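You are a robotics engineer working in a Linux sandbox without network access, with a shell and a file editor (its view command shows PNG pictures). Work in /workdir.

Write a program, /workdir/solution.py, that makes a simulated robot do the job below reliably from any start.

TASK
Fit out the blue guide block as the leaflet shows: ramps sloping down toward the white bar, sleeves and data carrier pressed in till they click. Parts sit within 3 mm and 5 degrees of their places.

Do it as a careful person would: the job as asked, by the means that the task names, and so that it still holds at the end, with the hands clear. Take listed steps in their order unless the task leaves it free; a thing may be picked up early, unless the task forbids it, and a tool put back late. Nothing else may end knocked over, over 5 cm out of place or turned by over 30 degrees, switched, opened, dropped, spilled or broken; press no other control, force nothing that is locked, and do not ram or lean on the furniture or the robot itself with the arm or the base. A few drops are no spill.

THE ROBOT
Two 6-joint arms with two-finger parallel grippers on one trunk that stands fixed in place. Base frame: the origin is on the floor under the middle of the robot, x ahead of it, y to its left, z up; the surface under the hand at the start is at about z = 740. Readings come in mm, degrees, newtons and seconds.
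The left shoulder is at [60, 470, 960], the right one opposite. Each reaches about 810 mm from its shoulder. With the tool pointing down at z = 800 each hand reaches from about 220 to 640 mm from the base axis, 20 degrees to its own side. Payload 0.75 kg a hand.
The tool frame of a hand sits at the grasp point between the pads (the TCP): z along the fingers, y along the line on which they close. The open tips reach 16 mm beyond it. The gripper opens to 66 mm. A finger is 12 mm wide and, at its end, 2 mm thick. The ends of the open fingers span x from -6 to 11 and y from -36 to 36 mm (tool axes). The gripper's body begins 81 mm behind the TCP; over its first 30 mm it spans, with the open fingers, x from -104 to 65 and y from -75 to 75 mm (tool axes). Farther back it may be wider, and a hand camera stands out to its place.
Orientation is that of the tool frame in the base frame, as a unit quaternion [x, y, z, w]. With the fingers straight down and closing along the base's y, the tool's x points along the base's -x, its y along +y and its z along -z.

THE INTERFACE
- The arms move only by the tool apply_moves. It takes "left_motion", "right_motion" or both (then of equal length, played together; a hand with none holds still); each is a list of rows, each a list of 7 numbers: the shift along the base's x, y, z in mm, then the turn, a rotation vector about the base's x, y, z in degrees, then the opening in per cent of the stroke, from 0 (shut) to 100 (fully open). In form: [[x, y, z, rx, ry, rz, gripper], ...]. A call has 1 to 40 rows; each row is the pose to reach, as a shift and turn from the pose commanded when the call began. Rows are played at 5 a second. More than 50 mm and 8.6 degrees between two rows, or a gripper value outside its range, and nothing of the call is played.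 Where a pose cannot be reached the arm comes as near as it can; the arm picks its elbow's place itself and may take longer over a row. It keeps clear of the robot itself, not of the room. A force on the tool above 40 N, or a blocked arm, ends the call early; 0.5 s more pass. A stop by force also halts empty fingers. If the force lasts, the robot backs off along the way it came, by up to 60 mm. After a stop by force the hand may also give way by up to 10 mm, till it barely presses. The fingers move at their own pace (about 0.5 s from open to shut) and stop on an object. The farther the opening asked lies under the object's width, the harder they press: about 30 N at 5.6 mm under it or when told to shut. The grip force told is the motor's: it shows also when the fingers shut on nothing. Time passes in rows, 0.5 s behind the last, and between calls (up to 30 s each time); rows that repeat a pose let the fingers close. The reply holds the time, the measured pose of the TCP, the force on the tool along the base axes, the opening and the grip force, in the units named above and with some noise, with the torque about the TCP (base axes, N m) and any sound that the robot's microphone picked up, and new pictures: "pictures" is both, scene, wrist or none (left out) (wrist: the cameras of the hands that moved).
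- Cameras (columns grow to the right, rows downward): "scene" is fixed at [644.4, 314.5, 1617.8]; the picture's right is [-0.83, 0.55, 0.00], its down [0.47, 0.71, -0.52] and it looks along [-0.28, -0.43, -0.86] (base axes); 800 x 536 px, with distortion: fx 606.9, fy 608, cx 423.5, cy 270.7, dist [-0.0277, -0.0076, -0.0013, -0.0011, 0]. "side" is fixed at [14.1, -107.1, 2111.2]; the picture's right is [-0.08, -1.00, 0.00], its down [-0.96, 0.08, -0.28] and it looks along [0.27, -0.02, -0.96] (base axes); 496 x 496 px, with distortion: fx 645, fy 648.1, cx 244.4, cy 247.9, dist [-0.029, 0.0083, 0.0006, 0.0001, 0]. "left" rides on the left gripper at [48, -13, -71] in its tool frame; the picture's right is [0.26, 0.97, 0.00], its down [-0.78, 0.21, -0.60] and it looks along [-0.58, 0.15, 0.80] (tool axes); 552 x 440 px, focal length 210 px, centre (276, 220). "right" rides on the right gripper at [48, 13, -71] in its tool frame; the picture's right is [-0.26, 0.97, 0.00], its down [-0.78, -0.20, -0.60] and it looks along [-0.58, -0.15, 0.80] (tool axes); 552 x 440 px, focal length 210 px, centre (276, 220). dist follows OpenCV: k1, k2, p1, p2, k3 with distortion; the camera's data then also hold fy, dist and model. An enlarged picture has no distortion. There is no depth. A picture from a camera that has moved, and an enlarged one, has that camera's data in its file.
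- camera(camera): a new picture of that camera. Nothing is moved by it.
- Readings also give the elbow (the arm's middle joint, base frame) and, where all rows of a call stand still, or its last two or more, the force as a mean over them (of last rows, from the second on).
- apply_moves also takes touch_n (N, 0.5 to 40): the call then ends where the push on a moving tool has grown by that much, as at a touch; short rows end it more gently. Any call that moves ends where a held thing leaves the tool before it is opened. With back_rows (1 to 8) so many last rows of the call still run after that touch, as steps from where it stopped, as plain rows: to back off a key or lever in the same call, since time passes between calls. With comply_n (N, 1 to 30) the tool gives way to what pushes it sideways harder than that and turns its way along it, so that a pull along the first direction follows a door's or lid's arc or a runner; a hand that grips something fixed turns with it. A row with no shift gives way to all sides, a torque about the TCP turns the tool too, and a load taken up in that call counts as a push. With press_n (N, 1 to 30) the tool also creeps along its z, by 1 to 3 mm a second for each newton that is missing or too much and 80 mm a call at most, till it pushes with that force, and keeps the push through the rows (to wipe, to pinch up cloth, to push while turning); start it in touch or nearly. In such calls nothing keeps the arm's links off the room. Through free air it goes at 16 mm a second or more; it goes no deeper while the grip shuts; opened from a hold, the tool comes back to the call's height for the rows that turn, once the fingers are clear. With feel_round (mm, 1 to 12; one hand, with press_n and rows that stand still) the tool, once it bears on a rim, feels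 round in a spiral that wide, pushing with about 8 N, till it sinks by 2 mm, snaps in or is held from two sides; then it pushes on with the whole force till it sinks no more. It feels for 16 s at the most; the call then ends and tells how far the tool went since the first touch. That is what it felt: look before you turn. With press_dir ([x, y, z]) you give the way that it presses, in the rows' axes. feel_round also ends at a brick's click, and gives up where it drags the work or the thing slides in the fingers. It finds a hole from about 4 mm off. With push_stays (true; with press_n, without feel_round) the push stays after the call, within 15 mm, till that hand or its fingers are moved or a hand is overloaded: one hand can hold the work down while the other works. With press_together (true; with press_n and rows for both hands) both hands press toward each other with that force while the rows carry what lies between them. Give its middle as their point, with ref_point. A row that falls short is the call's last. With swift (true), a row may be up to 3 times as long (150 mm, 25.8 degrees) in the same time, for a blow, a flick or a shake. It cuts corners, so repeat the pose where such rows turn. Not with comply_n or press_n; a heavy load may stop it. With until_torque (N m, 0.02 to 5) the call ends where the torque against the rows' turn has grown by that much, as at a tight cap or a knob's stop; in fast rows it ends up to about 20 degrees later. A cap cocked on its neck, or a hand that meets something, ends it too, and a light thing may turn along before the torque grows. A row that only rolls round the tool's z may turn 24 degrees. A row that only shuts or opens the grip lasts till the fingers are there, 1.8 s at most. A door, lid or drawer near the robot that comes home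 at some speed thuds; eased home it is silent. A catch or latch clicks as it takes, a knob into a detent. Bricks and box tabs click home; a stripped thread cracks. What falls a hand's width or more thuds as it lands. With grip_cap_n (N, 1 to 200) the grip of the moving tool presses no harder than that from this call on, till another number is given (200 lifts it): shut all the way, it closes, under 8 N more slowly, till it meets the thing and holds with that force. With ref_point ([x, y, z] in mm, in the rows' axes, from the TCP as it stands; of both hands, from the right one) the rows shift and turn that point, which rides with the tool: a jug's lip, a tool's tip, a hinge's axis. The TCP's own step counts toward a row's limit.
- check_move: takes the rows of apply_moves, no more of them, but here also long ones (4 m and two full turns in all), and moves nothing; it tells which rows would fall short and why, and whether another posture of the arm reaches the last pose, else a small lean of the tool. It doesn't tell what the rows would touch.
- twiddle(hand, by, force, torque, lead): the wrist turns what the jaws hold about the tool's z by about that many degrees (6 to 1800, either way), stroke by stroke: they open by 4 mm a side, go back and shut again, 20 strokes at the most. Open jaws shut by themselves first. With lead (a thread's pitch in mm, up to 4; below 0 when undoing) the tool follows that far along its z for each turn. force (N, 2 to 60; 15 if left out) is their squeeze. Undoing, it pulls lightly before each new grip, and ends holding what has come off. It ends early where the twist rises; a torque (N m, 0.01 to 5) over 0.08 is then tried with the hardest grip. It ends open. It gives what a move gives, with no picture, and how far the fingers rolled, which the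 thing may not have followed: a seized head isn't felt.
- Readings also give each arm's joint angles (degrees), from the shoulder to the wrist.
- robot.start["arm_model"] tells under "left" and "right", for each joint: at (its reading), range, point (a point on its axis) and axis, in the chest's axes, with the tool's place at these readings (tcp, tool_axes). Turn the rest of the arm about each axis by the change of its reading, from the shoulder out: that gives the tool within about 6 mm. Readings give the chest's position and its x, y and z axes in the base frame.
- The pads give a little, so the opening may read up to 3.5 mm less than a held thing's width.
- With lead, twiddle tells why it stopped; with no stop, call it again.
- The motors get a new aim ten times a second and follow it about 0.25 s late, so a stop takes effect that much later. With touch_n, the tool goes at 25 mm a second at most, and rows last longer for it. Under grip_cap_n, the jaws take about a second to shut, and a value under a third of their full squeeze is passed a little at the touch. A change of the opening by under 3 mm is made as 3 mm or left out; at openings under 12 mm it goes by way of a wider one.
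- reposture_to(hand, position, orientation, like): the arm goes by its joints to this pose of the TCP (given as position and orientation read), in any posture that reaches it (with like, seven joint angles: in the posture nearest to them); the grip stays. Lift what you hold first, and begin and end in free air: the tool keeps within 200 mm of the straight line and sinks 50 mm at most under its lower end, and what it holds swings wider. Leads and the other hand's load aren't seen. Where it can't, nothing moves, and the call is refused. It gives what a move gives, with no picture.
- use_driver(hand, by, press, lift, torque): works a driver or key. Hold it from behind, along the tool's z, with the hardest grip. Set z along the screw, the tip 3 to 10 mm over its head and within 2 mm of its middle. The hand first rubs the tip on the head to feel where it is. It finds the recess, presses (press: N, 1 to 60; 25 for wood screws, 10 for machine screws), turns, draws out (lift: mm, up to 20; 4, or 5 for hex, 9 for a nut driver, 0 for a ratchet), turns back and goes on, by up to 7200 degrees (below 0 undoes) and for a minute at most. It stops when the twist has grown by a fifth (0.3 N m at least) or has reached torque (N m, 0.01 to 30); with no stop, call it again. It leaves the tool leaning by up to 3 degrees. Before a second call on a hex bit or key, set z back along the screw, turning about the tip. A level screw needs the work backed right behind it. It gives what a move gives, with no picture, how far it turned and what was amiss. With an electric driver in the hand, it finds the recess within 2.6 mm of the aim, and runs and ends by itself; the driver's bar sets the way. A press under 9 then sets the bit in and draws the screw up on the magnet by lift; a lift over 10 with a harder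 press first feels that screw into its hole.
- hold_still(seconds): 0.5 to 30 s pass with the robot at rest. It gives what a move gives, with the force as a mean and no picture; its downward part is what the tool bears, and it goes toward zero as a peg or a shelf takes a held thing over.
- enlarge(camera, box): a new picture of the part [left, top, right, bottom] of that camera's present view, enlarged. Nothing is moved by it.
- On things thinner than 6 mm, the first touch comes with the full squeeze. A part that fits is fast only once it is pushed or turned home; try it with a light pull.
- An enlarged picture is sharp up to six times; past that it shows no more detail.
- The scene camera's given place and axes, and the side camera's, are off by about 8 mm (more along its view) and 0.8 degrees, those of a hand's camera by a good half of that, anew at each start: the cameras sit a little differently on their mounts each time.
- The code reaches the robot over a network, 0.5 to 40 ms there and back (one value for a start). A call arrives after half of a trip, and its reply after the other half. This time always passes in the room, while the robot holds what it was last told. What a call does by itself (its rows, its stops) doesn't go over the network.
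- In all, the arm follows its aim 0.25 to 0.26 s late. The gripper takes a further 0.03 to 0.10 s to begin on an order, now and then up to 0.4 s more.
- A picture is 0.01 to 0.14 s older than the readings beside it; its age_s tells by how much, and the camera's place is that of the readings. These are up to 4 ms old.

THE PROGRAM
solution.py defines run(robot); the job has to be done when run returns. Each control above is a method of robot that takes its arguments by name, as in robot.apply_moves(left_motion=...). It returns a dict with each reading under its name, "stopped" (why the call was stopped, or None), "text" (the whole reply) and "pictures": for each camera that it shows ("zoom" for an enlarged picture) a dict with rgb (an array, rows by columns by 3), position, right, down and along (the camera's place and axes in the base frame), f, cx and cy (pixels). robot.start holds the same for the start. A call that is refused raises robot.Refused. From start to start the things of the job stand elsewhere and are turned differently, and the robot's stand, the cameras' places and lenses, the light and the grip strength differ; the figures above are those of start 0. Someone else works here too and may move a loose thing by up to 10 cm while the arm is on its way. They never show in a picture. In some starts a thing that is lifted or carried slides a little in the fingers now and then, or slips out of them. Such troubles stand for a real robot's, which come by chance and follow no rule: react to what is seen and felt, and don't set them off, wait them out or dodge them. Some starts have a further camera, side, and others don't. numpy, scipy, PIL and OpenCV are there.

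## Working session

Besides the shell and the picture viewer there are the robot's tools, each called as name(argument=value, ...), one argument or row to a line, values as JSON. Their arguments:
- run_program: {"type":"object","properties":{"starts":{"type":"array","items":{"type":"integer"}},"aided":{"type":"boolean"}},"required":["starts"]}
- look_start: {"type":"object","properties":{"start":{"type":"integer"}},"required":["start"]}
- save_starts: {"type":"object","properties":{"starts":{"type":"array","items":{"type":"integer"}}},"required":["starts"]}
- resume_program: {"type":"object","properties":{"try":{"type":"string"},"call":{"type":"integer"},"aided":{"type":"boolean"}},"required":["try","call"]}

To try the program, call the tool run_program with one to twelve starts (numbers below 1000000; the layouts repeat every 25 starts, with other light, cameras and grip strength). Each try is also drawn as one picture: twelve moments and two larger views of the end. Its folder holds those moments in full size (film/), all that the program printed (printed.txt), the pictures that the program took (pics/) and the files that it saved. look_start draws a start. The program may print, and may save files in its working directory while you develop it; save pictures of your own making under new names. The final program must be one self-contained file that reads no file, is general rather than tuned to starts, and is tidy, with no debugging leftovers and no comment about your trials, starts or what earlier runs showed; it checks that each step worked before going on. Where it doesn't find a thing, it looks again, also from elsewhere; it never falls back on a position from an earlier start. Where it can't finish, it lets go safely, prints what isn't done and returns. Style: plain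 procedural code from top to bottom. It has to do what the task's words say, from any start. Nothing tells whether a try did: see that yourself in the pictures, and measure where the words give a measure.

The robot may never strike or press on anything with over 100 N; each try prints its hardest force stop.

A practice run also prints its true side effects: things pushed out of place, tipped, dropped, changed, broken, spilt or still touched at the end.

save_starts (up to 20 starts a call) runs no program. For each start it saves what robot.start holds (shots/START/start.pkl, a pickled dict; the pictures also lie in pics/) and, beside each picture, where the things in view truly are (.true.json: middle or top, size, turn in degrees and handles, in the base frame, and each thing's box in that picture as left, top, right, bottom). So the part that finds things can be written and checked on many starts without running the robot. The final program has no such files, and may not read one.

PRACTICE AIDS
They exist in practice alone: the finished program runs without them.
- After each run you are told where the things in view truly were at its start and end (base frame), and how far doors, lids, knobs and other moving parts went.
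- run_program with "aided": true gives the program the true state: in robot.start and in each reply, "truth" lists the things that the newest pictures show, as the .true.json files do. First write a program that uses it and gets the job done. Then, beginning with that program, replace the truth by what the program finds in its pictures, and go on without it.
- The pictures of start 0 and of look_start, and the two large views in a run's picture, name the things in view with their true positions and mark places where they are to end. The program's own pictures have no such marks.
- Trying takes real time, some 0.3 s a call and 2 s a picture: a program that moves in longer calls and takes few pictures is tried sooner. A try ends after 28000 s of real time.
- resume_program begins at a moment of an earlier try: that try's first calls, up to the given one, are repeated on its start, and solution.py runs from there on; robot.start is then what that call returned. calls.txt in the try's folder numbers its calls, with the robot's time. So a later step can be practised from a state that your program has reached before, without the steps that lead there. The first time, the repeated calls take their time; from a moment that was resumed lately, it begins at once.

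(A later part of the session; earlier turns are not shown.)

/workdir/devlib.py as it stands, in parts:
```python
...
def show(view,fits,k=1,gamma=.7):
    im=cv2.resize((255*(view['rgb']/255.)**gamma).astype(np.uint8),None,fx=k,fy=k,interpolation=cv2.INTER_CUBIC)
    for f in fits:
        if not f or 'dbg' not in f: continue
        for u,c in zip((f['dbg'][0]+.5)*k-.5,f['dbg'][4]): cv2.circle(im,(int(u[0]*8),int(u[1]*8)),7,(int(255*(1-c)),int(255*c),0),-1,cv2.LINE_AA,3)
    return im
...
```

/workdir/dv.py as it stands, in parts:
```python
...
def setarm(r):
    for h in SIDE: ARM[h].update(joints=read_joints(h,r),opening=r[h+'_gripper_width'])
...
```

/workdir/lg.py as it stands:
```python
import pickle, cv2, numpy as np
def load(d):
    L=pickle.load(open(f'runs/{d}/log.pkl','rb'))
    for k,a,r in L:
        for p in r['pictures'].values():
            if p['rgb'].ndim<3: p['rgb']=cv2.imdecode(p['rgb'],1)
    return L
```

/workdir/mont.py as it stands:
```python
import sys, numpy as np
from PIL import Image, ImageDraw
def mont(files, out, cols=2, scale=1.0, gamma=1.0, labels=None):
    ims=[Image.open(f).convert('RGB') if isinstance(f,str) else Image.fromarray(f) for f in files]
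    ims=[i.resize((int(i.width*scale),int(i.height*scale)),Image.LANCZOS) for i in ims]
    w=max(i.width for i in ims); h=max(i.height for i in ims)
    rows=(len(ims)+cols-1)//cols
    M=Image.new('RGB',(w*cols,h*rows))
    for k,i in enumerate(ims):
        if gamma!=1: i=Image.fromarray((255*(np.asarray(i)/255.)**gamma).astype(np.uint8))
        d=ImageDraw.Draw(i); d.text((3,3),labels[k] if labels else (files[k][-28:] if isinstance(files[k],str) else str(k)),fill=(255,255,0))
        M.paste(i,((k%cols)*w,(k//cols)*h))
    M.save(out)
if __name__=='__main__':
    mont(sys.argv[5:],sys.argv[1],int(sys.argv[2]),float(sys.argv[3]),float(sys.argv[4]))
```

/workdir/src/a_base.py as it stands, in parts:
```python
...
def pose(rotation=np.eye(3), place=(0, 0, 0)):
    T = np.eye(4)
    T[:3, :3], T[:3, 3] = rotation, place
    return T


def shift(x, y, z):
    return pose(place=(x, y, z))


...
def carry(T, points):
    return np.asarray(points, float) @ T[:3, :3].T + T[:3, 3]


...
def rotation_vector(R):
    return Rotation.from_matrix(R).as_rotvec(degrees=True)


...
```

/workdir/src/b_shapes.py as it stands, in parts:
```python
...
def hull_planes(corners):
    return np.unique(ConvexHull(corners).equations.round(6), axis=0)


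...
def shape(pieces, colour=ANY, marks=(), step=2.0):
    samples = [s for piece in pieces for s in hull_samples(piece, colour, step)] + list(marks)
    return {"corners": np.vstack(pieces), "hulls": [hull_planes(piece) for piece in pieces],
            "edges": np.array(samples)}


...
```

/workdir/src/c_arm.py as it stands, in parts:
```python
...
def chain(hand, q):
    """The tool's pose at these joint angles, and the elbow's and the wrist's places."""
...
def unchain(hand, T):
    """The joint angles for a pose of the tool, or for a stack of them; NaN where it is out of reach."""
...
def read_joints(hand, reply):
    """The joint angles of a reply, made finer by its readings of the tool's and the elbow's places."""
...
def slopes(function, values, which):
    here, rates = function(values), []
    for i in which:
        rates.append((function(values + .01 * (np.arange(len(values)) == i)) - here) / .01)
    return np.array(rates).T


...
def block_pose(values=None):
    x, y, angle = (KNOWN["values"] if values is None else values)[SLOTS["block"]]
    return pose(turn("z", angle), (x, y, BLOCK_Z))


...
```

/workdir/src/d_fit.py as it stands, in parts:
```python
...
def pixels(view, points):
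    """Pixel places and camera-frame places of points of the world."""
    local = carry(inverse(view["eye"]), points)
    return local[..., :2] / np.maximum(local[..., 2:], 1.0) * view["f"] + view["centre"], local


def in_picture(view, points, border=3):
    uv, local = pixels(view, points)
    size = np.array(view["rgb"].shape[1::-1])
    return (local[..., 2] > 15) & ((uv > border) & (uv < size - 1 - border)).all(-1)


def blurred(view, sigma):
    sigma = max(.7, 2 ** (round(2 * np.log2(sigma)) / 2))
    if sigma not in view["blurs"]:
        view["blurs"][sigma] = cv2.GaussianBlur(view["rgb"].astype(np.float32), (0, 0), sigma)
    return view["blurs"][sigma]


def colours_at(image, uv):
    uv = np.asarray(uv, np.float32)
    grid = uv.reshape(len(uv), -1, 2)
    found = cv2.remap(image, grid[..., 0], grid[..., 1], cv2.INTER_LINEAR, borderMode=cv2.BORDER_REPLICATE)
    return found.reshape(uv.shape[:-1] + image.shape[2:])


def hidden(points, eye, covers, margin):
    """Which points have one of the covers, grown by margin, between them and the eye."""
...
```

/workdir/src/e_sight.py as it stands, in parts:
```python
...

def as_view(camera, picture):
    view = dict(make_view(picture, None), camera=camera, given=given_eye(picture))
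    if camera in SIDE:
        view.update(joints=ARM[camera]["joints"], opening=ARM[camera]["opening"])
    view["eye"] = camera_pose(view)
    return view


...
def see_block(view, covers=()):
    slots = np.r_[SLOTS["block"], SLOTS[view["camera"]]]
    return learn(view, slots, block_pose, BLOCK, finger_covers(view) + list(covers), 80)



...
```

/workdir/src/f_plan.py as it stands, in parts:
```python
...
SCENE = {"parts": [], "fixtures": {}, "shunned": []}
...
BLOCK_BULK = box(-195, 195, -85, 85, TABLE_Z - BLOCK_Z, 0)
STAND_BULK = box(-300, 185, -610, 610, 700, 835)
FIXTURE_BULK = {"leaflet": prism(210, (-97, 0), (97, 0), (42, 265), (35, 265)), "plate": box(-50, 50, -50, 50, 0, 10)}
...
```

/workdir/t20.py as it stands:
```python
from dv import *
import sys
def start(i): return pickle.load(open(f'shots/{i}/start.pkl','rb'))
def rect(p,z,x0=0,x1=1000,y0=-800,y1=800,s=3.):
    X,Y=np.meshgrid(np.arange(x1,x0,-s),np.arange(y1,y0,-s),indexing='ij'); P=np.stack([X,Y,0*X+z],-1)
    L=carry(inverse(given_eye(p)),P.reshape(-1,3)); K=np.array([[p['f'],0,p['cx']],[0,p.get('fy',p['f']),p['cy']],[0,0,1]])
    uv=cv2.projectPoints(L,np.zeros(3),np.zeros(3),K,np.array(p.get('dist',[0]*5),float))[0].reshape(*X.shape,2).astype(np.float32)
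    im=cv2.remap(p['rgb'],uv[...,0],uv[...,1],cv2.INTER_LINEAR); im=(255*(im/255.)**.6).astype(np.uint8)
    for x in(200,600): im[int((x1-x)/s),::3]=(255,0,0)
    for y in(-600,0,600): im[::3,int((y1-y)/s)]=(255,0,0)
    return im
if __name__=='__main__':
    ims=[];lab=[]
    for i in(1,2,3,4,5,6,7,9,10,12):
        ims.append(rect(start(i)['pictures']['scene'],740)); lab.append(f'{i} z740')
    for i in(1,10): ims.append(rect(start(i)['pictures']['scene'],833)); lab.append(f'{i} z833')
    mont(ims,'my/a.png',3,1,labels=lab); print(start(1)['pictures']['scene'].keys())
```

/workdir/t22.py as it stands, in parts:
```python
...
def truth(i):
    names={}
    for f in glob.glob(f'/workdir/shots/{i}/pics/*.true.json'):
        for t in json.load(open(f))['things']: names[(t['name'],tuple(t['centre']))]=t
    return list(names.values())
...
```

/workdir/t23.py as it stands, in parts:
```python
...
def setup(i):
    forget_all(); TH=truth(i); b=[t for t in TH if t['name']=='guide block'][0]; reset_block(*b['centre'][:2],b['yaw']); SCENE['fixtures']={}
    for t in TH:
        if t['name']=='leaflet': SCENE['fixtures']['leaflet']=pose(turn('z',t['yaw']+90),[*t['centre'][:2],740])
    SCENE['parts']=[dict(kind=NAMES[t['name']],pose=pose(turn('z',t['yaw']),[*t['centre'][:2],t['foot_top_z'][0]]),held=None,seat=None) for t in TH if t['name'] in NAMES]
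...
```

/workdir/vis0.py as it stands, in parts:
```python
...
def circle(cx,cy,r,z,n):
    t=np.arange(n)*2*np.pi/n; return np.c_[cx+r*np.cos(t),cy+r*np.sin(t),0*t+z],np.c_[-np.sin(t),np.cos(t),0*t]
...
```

```bash
cd /workdir && tail -42 runs/008_start2/solution.py | cut -c1-220; head -c 3500 runs/008_start2/printed.txt
```

```text
    r=robot.apply_moves(**{h+'_motion':rows},**kw); QC[h]=np.array(qs[-1],float)
    rec('move',dict(h=h,qs=np.array(qs),g=G[h],kw=kw,tag=tag),r)
    if r['stopped']: print('STOP',len(LOG)-1,r['stopped'])
    return r
def goq(robot,h,q,hold=1,**kw):
    q0=QC[h]; n=int(max(1,np.ceil(np.abs((q-q0)/[3,3,4,5,5,6]).max()*1.4)))
    if n>38:
        play(robot,h,[q0+(q-q0)*(i+1)/n for i in range(n//2)]); return goq(robot,h,q,hold,**kw)
    return play(robot,h,[q0+(q-q0)*(i+1)/n for i in range(n)]+[q]*hold,**kw)
def go(robot,h,p,tilt=0,roll=0,daz=0,**kw): return goq(robot,h,ik(h,radial(h,p,tilt,roll,daz)),**kw)
def zoom(robot,c,box): return rec('zoom',dict(c=c,box=box),robot.enlarge(camera=c,box=[float(b) for b in box]))
def cam(robot,c): return rec('cam',dict(c=c),robot.camera(camera=c))
def zoom_at(robot,pic,c,X,k):
    v=np.array([pic['right'],pic['down'],pic['along']])@(np.array(X)-pic['position']); u=v[:2]/v[2]*pic['f']+[pic['cx'],pic['cy']]
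    H,W=pic['rgb'].shape[:2]; hw=np.array([W,H])/2/k; u=np.clip(u,hw,[W,H]-hw)
    return zoom(robot,c,[*(u-hw),*(u+hw)])
def sync(robot,h,q):
    T=fk(h,q); r=robot.reposture_to(hand=h,position=T[:3,3].tolist(),orientation=Rot.from_matrix(T[:3,:3]).as_quat().tolist())
    QC[h]=np.array(q,float); rec('sync',dict(h=h,q=q),r); print('sync',h,read_q(h,r)-q,r['stopped'],r['clock']); return r
def run(robot):
    import traceback
    try: main(robot)
    except Exception as e: traceback.print_exc()
    dump()
def main(robot):
    init(robot); h='right'
    sync(robot,'left',ik('left',radial('left',[300,400,1020],0)))
    T=radial(h,[420,-200,920],15,20); sync(robot,h,ik(h,T))
    def mv(rows,tag,**kw):
        r=robot.apply_moves(right_motion=[[float(x) for x in w] for w in rows],**kw); rec('raw',dict(rows=rows,tag=tag),r)
        q=read_q(h,r); F=fk(h,q); print(tag,q-ik(h,T),F[:3,3]-T[:3,3],rotvec(F[:3,:3]@T[:3,:3].T),round(r['clock'],1)); return r
    def quiet(rows): robot.apply_moves(right_motion=[[float(x) for x in w] for w in rows])
    Z=lambda z,g=100:[0,0,z,0,0,0,g]
    for i in range(6): quiet([Z(20),Z(40)]); mv([Z(-20),Z(-40),Z(-40)],'same')
    for i in range(3): mv([Z(0)]*2,'still')
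    for i in range(6): mv([Z(.001*(-1)**i)],'tiny')
    for i in range(4): mv([Z(.1*(-1)**i)],'0.1')
    for i in range(4): mv([Z(.3*(-1)**i)],'0.3')
    for i in range(4): mv([Z(1*(-1)**i)],'1')
    for i in range(4): quiet([Z(20),Z(40)]); mv([Z(-40+d) for d in(20,8,3,1,.5,.25,.1,.05,.02,0)],'slow')
    for i in range(4): mv([Z(0,100-10*((i+1)%2))]*2,'grip')
    for i in range(4): quiet([Z(20),Z(40)]); mv([Z(-20),Z(-40),Z(-40)],'touch',touch_n=30)
sync left [-0.29  1.41 -0.35  0.08  0.34 -0.42] None 2.0
sync right [ 0.18  0.06 -0.07  0.15  0.19  0.35] None 3.7
same [ 0.16 -0.18  0.43  0.13 -0.06  0.28] [-2.62  0.06 -0.93] [ 0.05  0.26 -0.17] 5.8
same [ 0.15  0.04  0.22  0.1  -0.17  0.28] [-1.42  0.72 -1.38] [ 0.07  0.17 -0.17] 7.9
same [ 0.12  0.11 -0.04  0.11  0.04  0.27] [-0.74  1.   -0.65] [ 0.07  0.19 -0.19] 10.0
same [ 0.13  0.05  0.17  0.02 -0.07  0.29] [-1.21  0.4  -1.28] [-0.01  0.18 -0.17] 12.1
same [ 0.14  0.13 -0.15  0.03  0.1   0.33] [-0.38  1.19 -0.25] [ 0.04  0.13 -0.19] 14.2
same [ 0.07  0.26 -0.3   0.08  0.18  0.23] [ 0.27  1.12 -0.49] [ 0.03  0.19 -0.19] 16.3
still [ 0.06  0.26 -0.26  0.08  0.16  0.23] [ 0.15  1.01 -0.75] [ 0.01  0.21 -0.19] 17.2
still [ 0.04  0.25 -0.2   0.06  0.18  0.22] [-0.01  0.62 -1.  ] [-0.04  0.25 -0.2 ] 18.2
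still [ 0.03  0.27 -0.18  0.08  0.2   0.22] [-0.16  0.5  -1.28] [-0.07  0.31 -0.21] 19.1
tiny [ 0.08  0.33 -0.22 -0.01  0.25  0.25] [-0.26  0.58 -1.58] [-0.17  0.32 -0.16] 19.9
tiny [ 0.07  0.33 -0.18 -0.01  0.21  0.25] [-0.29  0.46 -1.78] [-0.18  0.32 -0.17] 20.6
tiny [ 0.07  0.33 -0.13 -0.01  0.16  0.25] [-0.36  0.39 -1.99] [-0.17  0.32 -0.17] 21.4
tiny [ 0.06  0.33 -0.1  -0.02  0.14  0.25] [-0.38  0.29 -2.16] [-0.18  0.32 -0.17] 22.1
tiny [ 0.06  0.36 -0.07 -0.02  0.08  0.25] [-0.35  0.24 -2.47] [-0.19  0.32 -0.17] 22.9
tiny [ 0.05  0.36 -0.05 -0.03  0.06  0.25] [-0.37  0.14 -2.63] [-0.2   0.32 -0.18] 23.6
0.1 [ 0.06  0.36 -0.02 -0.03  0.04  0.25] [-0.47  0.13 -2.75] [-0.2   0.33 -0.17] 24.4
0.1 [ 0.05  0.37  0.   -0.03  0.03  0.25] [-0.48  0.03 -2.94] [-0.21  0.34 -0.18] 25.1
0.1 [ 0.02  0.35 -0.   -0.05  0.09  0.25] [-0.43 -0.29 -2.81] [-0.25  0.36 -0.19] 25.9
0.1 [ 0.03  0.36  0.01 -0.06  0.1   0.25] [-0.57 -0.33 -2.99] [-0.27  0.38 -0.19] 26.6
0.3 [ 0.02  0.37  0.02 -0.05  0.05  0.25] [-0.47 -0.32 -3.05] [-0.25  0.36 -0.19] 27.4
0.3 [ 0.02  0.37  0.04 -0.06  0.07  0.25] [-0.6  -0.45 -3.24] [-0.29  0.39 -0.19] 28.1
0.3 [ 0.05  0.39  0.16 -0.03  0.03  0.25] [-1.22 -0.5  -3.97] [-0.31  0.49 -0.18] 28.9
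0.3 [ 0.05  0.39  0.22 -0.03 -0.08  0.25] [-1.15 -0.51 -4.18] [-0.29  0.44 -0.19] 29.6
1 [ 0.04  0.39  0.24 -0.03 -0.08  0.25] [-1.25 -0.61 -4.36] [-0.3   0.46 -0.19] 30.4
1 [ 0.04  0.39  0.26 -0.03 -0.08  0.25] [-1.34 -0.7  -4.46] [-0.32  0.48 -0.19] 31.1
1 [ 0.04  0.39  0.31 -0.03 -0.11  0.25] [-1.45 -0.81 -4.67] [-0.33  0.49 -0.19] 31.9
1 [ 0.04  0.39  0.32 -0.04 -0.1   0.25] [-1.54 -0.9  -4.77] [-0.34  0.51 -0.19] 32.6
slow [ 0.02  0.08  0.1  -0.01  0.08  0.2 ] [-0.8  -0.41 -1.28] [-0.12  0.24 -0.17] 36.1
slow [ 0.04  0.03  0.22 -0.02 -0.12  0.21] [-0.83 -0.27 -1.37] [-0.05  0.12 -0.15] 39.6
slow [ 0.02  0.07  0.34 -0.01 -0.22  0.23] [-1.05 -0.62 -2.24] [-0.07  0.18 -0.2 ] 43.1
slow [-0.04 -0.06  0.13  0.07  0.13  0.2 ] [-0.81 -0.78 -0.41] [-0.03  0.23 -0.26] 46.6
grip [ 0.03  0.16  0.15 -0.03  0.23  0.25] [-1.49 -0.89 -2.3 ] [-0.3   0.45 -0.19] 47.8
grip [0.03 0.16 0.13 0.09 0.31 0.26] [-1.8  -0.8  -2.29] [-0.25  0.58 -0.27] 49.3
grip [ 0.03  0.15  0.2  -0.03  0.04  0.24] [-1.17 -0.68 -2.34] [-0.2   0.33 -0.19] 50.5
grip [0.04 0.15 0.2  0.05 0.12 0.31] [-1.6  -0.6  -2.41] [-0.18  0.45 -0.27] 52.1
touch [-0.02  0.27 -0.38  0.04  0.51 -0.03] [ 0.18  0.11 -0.41] [-0.22  0.34 -0.  ] 55.4
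touch [ 0.1   0.39 -0.32 -0.02  0.36  0.02] [-0.22  0.74 -1.59] [-0.27  0.34  0.09] 58.7
touch [ 0.06  0.34 -0.18 -0.06  0.33  0.01] [-0.47  0.09 -1.94] [-0.33  0.36  0.08] 62.0
touch [ 0.06  0.04 -0.09  0.    0.48  0.  ] [-1.19 -0.28 -0.19] [-0.2
```

```bash
cd /workdir && export OMP_NUM_THREADS=1 && cat > t29.py <<'E'
from dv import *
from scipy.spatial.transform import Rotation as Ro
import sys
def data(run,h):
    L=load(run); A=chain(h,read_joints(h,L[0][2]))[0]; D=[]
    for i,(k,kw,r) in enumerate(L):
        if k=='reposture_to' and kw['hand']==h: A=pose(Ro.from_quat(kw['orientation']).as_matrix(),kw['position'])
        if k=='apply_moves' and h+'_motion' in kw:
            w=np.array(kw[h+'_motion'])[-1]; A=pose(Ro.from_rotvec(w[3:6],degrees=True).as_matrix()@A[:3,:3],A[:3,3]+w[:3]); q=read_joints(h,r); T=chain(h,q)[0]
            J=slopes(lambda x:np.r_[chain(h,x)[0][:3,3]/1000,np.radians(rotation_vector(chain(h,x)[0][:3,:3]@T[:3,:3].T))],q,range(6))*57.3
            D.append(np.r_[i,q-unchain(h,A),J.T@np.r_[r[h+'_ft_force'],r[h+'_ft_torque']],r[h+'_ft_force']])
    return np.array(D)
for run,h in(('012_start2','left'),('011_start4','right'),('011_start4','left')):
    D=data(run,h); D=D[np.isfinite(D).all(1)]
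    for j in range(6):
        c=np.polyfit(D[:,1+j],D[:,7+j],1); print(run,h,j,c,'corr',np.corrcoef(D[:,1+j],D[:,7+j])[0,1].round(2),'lag range',D[:,1+j].min().round(2),D[:,1+j].max().round(2),'tau',D[:,7+j].min().round(2),D[:,7+j].max().round(2))
E
python t29.py; grep -h "push\|press " runs/011_start4/printed.txt
```

```text
012_start2 left 0 [ 1.07 -0.12] corr 0.3 lag range -0.28 0.19 tau -1.32 0.56
012_start2 left 1 [ 0.72 -2.28] corr 0.14 lag range 0.22 3.21 tau -4.6 4.57
012_start2 left 2 [ 4.8  -1.09] corr 0.71 lag range -0.57 1.78 tau -6.14 6.43
012_start2 left 3 [-0.09 -0.04] corr -0.16 lag range -0.37 0.3 tau -0.3 0.14
012_start2 left 4 [-2.56  1.16] corr -0.28 lag range -0.69 0.75 tau -5.51 5.45
012_start2 left 5 [0.05 0.  ] corr 0.47 lag range -0.5 0.69 tau -0.09 0.1
011_start4 right 0 [0.07 0.01] corr 0.06 lag range -0.99 0.63 tau -1.03 1.06
011_start4 right 1 [ 1.45 -1.32] corr 0.65 lag range -3.57 4.53 tau -15.78 4.45
011_start4 right 2 [ 0.26 -0.55] corr 0.1 lag range -4.31 3.2 tau -9.11 6.23
011_start4 right 3 [-0.03  0.01] corr -0.13 lag range -1.61 2.19 tau -0.32 0.54
011_start4 right 4 [0.16 0.01] corr 0.11 lag range -1.77 3.65 tau -4.05 4.99
011_start4 right 5 [-0.  0.] corr -0.06 lag range -2.52 1.9 tau -0.07 0.1
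011_start4 left 0 [0.06 0.03] corr 0.08 lag range -0.77 1.12 tau -0.78 0.93
011_start4 left 1 [ 1.32 -0.99] corr 0.57 lag range -4.38 3.11 tau -16.58 4.78
011_start4 left 2 [-0.24 -0.5 ] corr -0.1 lag range -6.21 2.0 tau -9.94 6.44
011_start4 left 3 [0.   0.01] corr 0.01 lag range -5.75 1.62 tau -0.3 0.38
011_start4 left 4 [ 0.39 -0.48] corr 0.23 lag range -1.0 5.6 tau -5.95 5.41
011_start4 left 5 [0. 0.] corr 0.03 lag range -1.5 5.59 tau -0.1 0.11
   press right 0.18 0 [ 51.14  33.27  82.03  -3.53  63.77 -58.92]
     push 10 [ 0.73 -0.28 -1.39] [-6.1 -8.6 23.4] [-0.5  -2.95 -0.43  0.96  0.58 -1.12] ['snap']
   press right 0.19 0 [  67.87   49.53   52.54   -3.54   77.02 -118.93]
     push 10 [ 0.54 -0.22 -1.4 ] [ 2.   4.4 27.7] [-0.23 -2.3  -2.31  0.4   2.24 -0.45] ['snap']
   press left 0.61 0 [-48.6   46.24  58.26   0.34  75.33   3.56]
     push 10 [ 0.18  0.09 -1.1 ] [ 5.1 -3.9 30.1] [ 0.56 -4.38  0.71 -1.34 -0.22  0.64] ['snap']
   press right 0.1 0 [ 37.74   9.82 121.04  -3.54  48.24 -28.69]
     push 10 [ 0.09 -0.2  -0.82] [-2.5 -1.8 24.5] [-0.53 -2.76 -0.2   1.13  0.33 -1.47] []
     push 15 [ 0.27 -0.43 -1.84] [-5.1 -4.1 31.4] [-0.53 -3.57 -0.34  1.    0.18 -1.45] ['snap']
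```

```bash
cd /workdir && export OMP_NUM_THREADS=1 && python - <<'E'
s=open('src/e_sight.py').read()
s=s.replace('''def as_view(camera, picture):
    view = dict(''','''def as_view(camera, picture):
    if np.any(picture.get("dist")):
        lens = [np.array([[picture["f"], 0, picture["cx"] - .5], [0, fy, picture["cy"] - .5], [0, 0, 1]])
                for fy in (picture["fy"], picture["f"])]
        picture = dict(picture, rgb=cv2.undistort(picture["rgb"], lens[0], np.array(picture["dist"]), None, lens[1]))
    view = dict(''')
open('src/e_sight.py','w').write(s)
E
cat > t30.py <<'E'
from t23 import *
from t20 import start
def from_above(view, z, step):
    x, y = np.meshgrid(np.arange(170, 830, step), np.arange(-700, 640, step), indexing="ij")
    points = np.stack([x, y, np.full(x.shape, z)], -1)
    return points, colours_at(blurred(view, .7), pixels(view, points)[0]), in_picture(view, points, 8)
def sites_in(view, z):
    points, image, shown = from_above(view, z, 2.0)
    image = cv2.GaussianBlur(image, (0, 0), .8)
    gx, gy = (cv2.Sobel(image, -1, dx, 1 - dx) / 3 for dx in (1, 0))
    size = (gx * gx + gy * gy).sum(-1)
    weight = shown * size / (size + (.12 * view["level"]) ** 2) / (size + 1e-6)
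    a, b, c = (cv2.GaussianBlur((u * v).sum(-1) * weight, (0, 0), 5.5) for u, v in ((gx, gx), (gx, gy), (gy, gy)))
    busy = (a + c) / 2 - np.hypot((a - c) / 2, b)
    peaks = (busy == cv2.dilate(busy, np.ones((13, 13)))) & (busy > .02)
    return points[peaks], busy[peaks], image
if __name__=='__main__':
  ims=[]
  for i in range(13):
    setup(i); v=as_view('scene',start(i)['pictures']['scene']); P,b,im=sites_in(v,755)
    cov=[(block_pose(),[hull_planes(BLOCK_BULK)]),(np.eye(4),[hull_planes(STAND_BULK)])]+[(T,[hull_planes(FIXTURE_BULK[k])]) for k,T in SCENE['fixtures'].items()]
    k=~hidden(P,v['eye'][:3,3],cov,5); P,b=P[k],b[k]
    im=(255*(im/255)**.6).astype(np.uint8).copy(); out=''
    for p,s in zip(P,b): cv2.circle(im,(int((p[1]+700)/2),int((p[0]-170)/2)),int(2+60*s),(255,0,0),1)
    for part in SCENE['parts']:
        d=np.linalg.norm(P[:,:2]-part['pose'][:2,3],axis=1); out+=f" {part['kind'][0]}{d.min():.0f}/{100*b[d.argmin()]:.0f}"
    print(i,len(P),round(v['level']),v['grain'].round(1),out); ims.append(im[::-1,::-1].copy())
  mont(ims[1:],'my/a.png',3,.8)
E
python t30.py
```

```text
0 81 101 1.4  r16/27 r18/27 f23/27 f26/32 s8/33 s7/31 s13/26 s11/29 c4/29
1 77 118 1.4  r20/26 r19/31 f24/29 f33/28 s14/32 s119/18 s8/28 s6/27 c11/24
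2 91 123 1.4  r21/22 r29/26 f27/21 f23/19 s21/23 s19/26 s20/24 s19/21 c21/25
3 85 111 1.6  r26/31 r25/35 f16/31 f13/33 s31/2 s9/18 s28/3 s25/26 c10/30
4 83 89 1.2  r27/29 r10/13 f14/23 f24/24 s9/27 s14/34 s14/30 s126/19 c3/27
5 90 119 1.7  r4/17 r31/26 f39/22 f36/29 s36/13 s99/5 s21/18 s18/23 c33/14
6 73 94 1.4  r8/22 r27/26 f9/25 f19/21 s19/24 s21/28 s31/19 s16/29 c32/12
7 83 121 1.6  r17/32 r18/30 f30/26 f16/33 s24/29 s17/15 s8/21 s37/24 c17/30
8 145 90 1.7  r23/29 r14/31 f14/33 f19/22 s4/30 s12/26 s32/23 s12/28 c13/26
9 100 108 1.6  r12/28 r18/24 f22/21 f16/19 s45/31 s5/18 s32/21 s27/26 c14/27
10 108 112 1.4  r18/29 r10/21 f28/12 f26/21 s11/26 s10/25 s28/31 s11/24 c15/23
11 34 101 1.3  r17/32 r16/29 f16/34 f31/31 s30/32 s22/19 s22/25 s3/24 c15/28
12 83 108 1.8  r20/23 r29/26 f11/26 f22/29 s15/27 s56/22 s8/27 s13/25 c12/23
```

View /workdir/my/a.png

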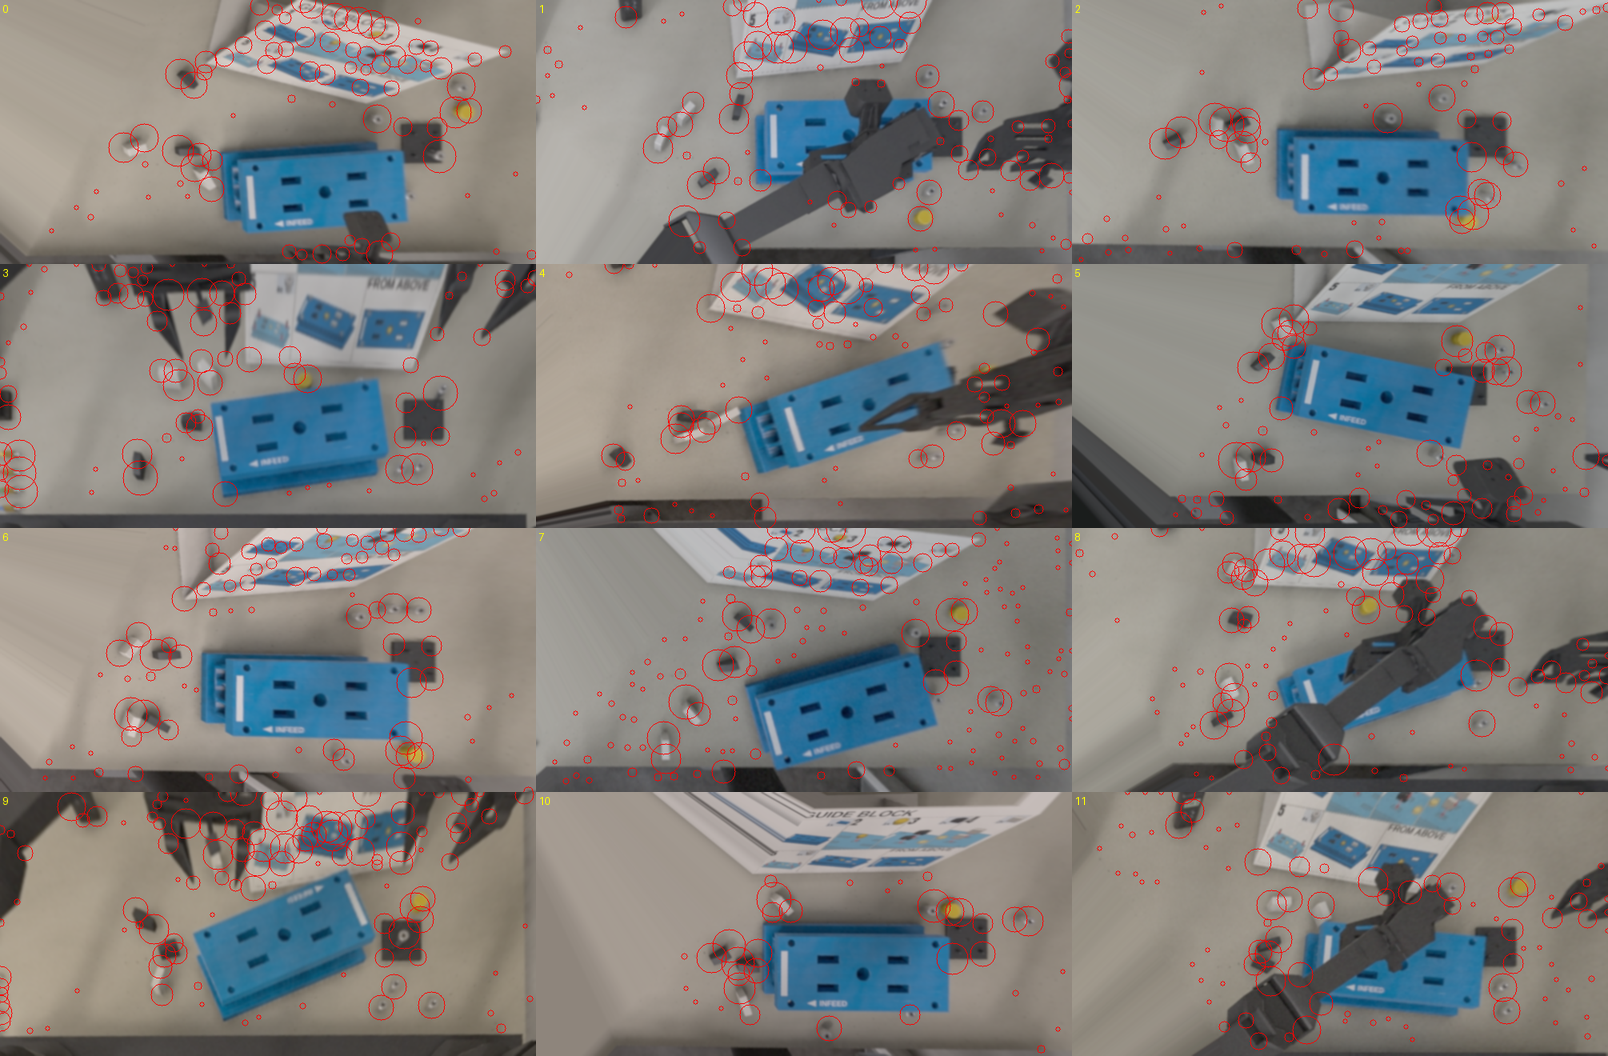

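```bash
cd /workdir && export OMP_NUM_THREADS=1 && cat > t31.py <<'E'
from t23 import *
from t20 import start
ims=[]
for i in(4,6,12):
    setup(i); s=start(i); setarm(s); print([t for t in truth(i) if t['name']=='leaflet'])
    for c in('scene','left'):
        v=as_view(c,s['pictures'][c]); f=see_block(v); im=show(v,[])
        T=SCENE['fixtures']['leaflet']; T=shift(*(block_pose()[:2,3]-[t for t in truth(i) if t['name']=='guide block'][0]['centre'][:2]),0)@T
        P=pixels(v,carry(T,[[-97,-210,0],[-97,210,0],[38,210,265],[38,-210,265],[-97,-210,0]]))[0]; cv2.polylines(im,[P.astype(np.int32)],False,(255,0,0),1)
        P=pixels(v,carry(T,[[97,-210,0],[97,210,0]]))[0]; cv2.polylines(im,[P.astype(np.int32)],False,(0,255,0),1)
        ims.append(cv2.resize(im,(int(im.shape[1]*440/im.shape[0]),440))); print(i,c,f and (f['count'],f['share']))
mont(ims,'my/a.png',2,1)
E
python t31.py
```

```text
[{'name': 'leaflet', 'centre': [692.0, -195.0, 873.0], 'size': [420.0, 193.0, 265.0], 'yaw': -92.0, 'tilt': 0, 'foot_top_z': [740.0, 1005.0], 'box': [0, 175, 208, 412]}]
4 scene (717, np.float64(0.8873142237007446))
4 left (437, np.float64(0.9354845128273892))
[{'name': 'leaflet', 'centre': [771.0, -148.0, 873.0], 'size': [420.0, 193.0, 265.0], 'yaw': -91.0, 'tilt': 0, 'foot_top_z': [740.0, 1005.0], 'box': [0, 247, 220, 436]}]
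6 scene (712, np.float64(0.9503328086541574))
6 left (325, np.float64(0.9109582807852465))
[{'name': 'leaflet', 'centre': [729.0, -40.0, 873.0], 'size': [420.0, 193.0, 265.0], 'yaw': -100.0, 'tilt': 0, 'foot_top_z': [740.0, 1005.0], 'box': [38, 234, 289, 440]}]
12 scene (476, np.float64(0.5642754975150241))
12 left (377, np.float64(0.8141131840167279))
```

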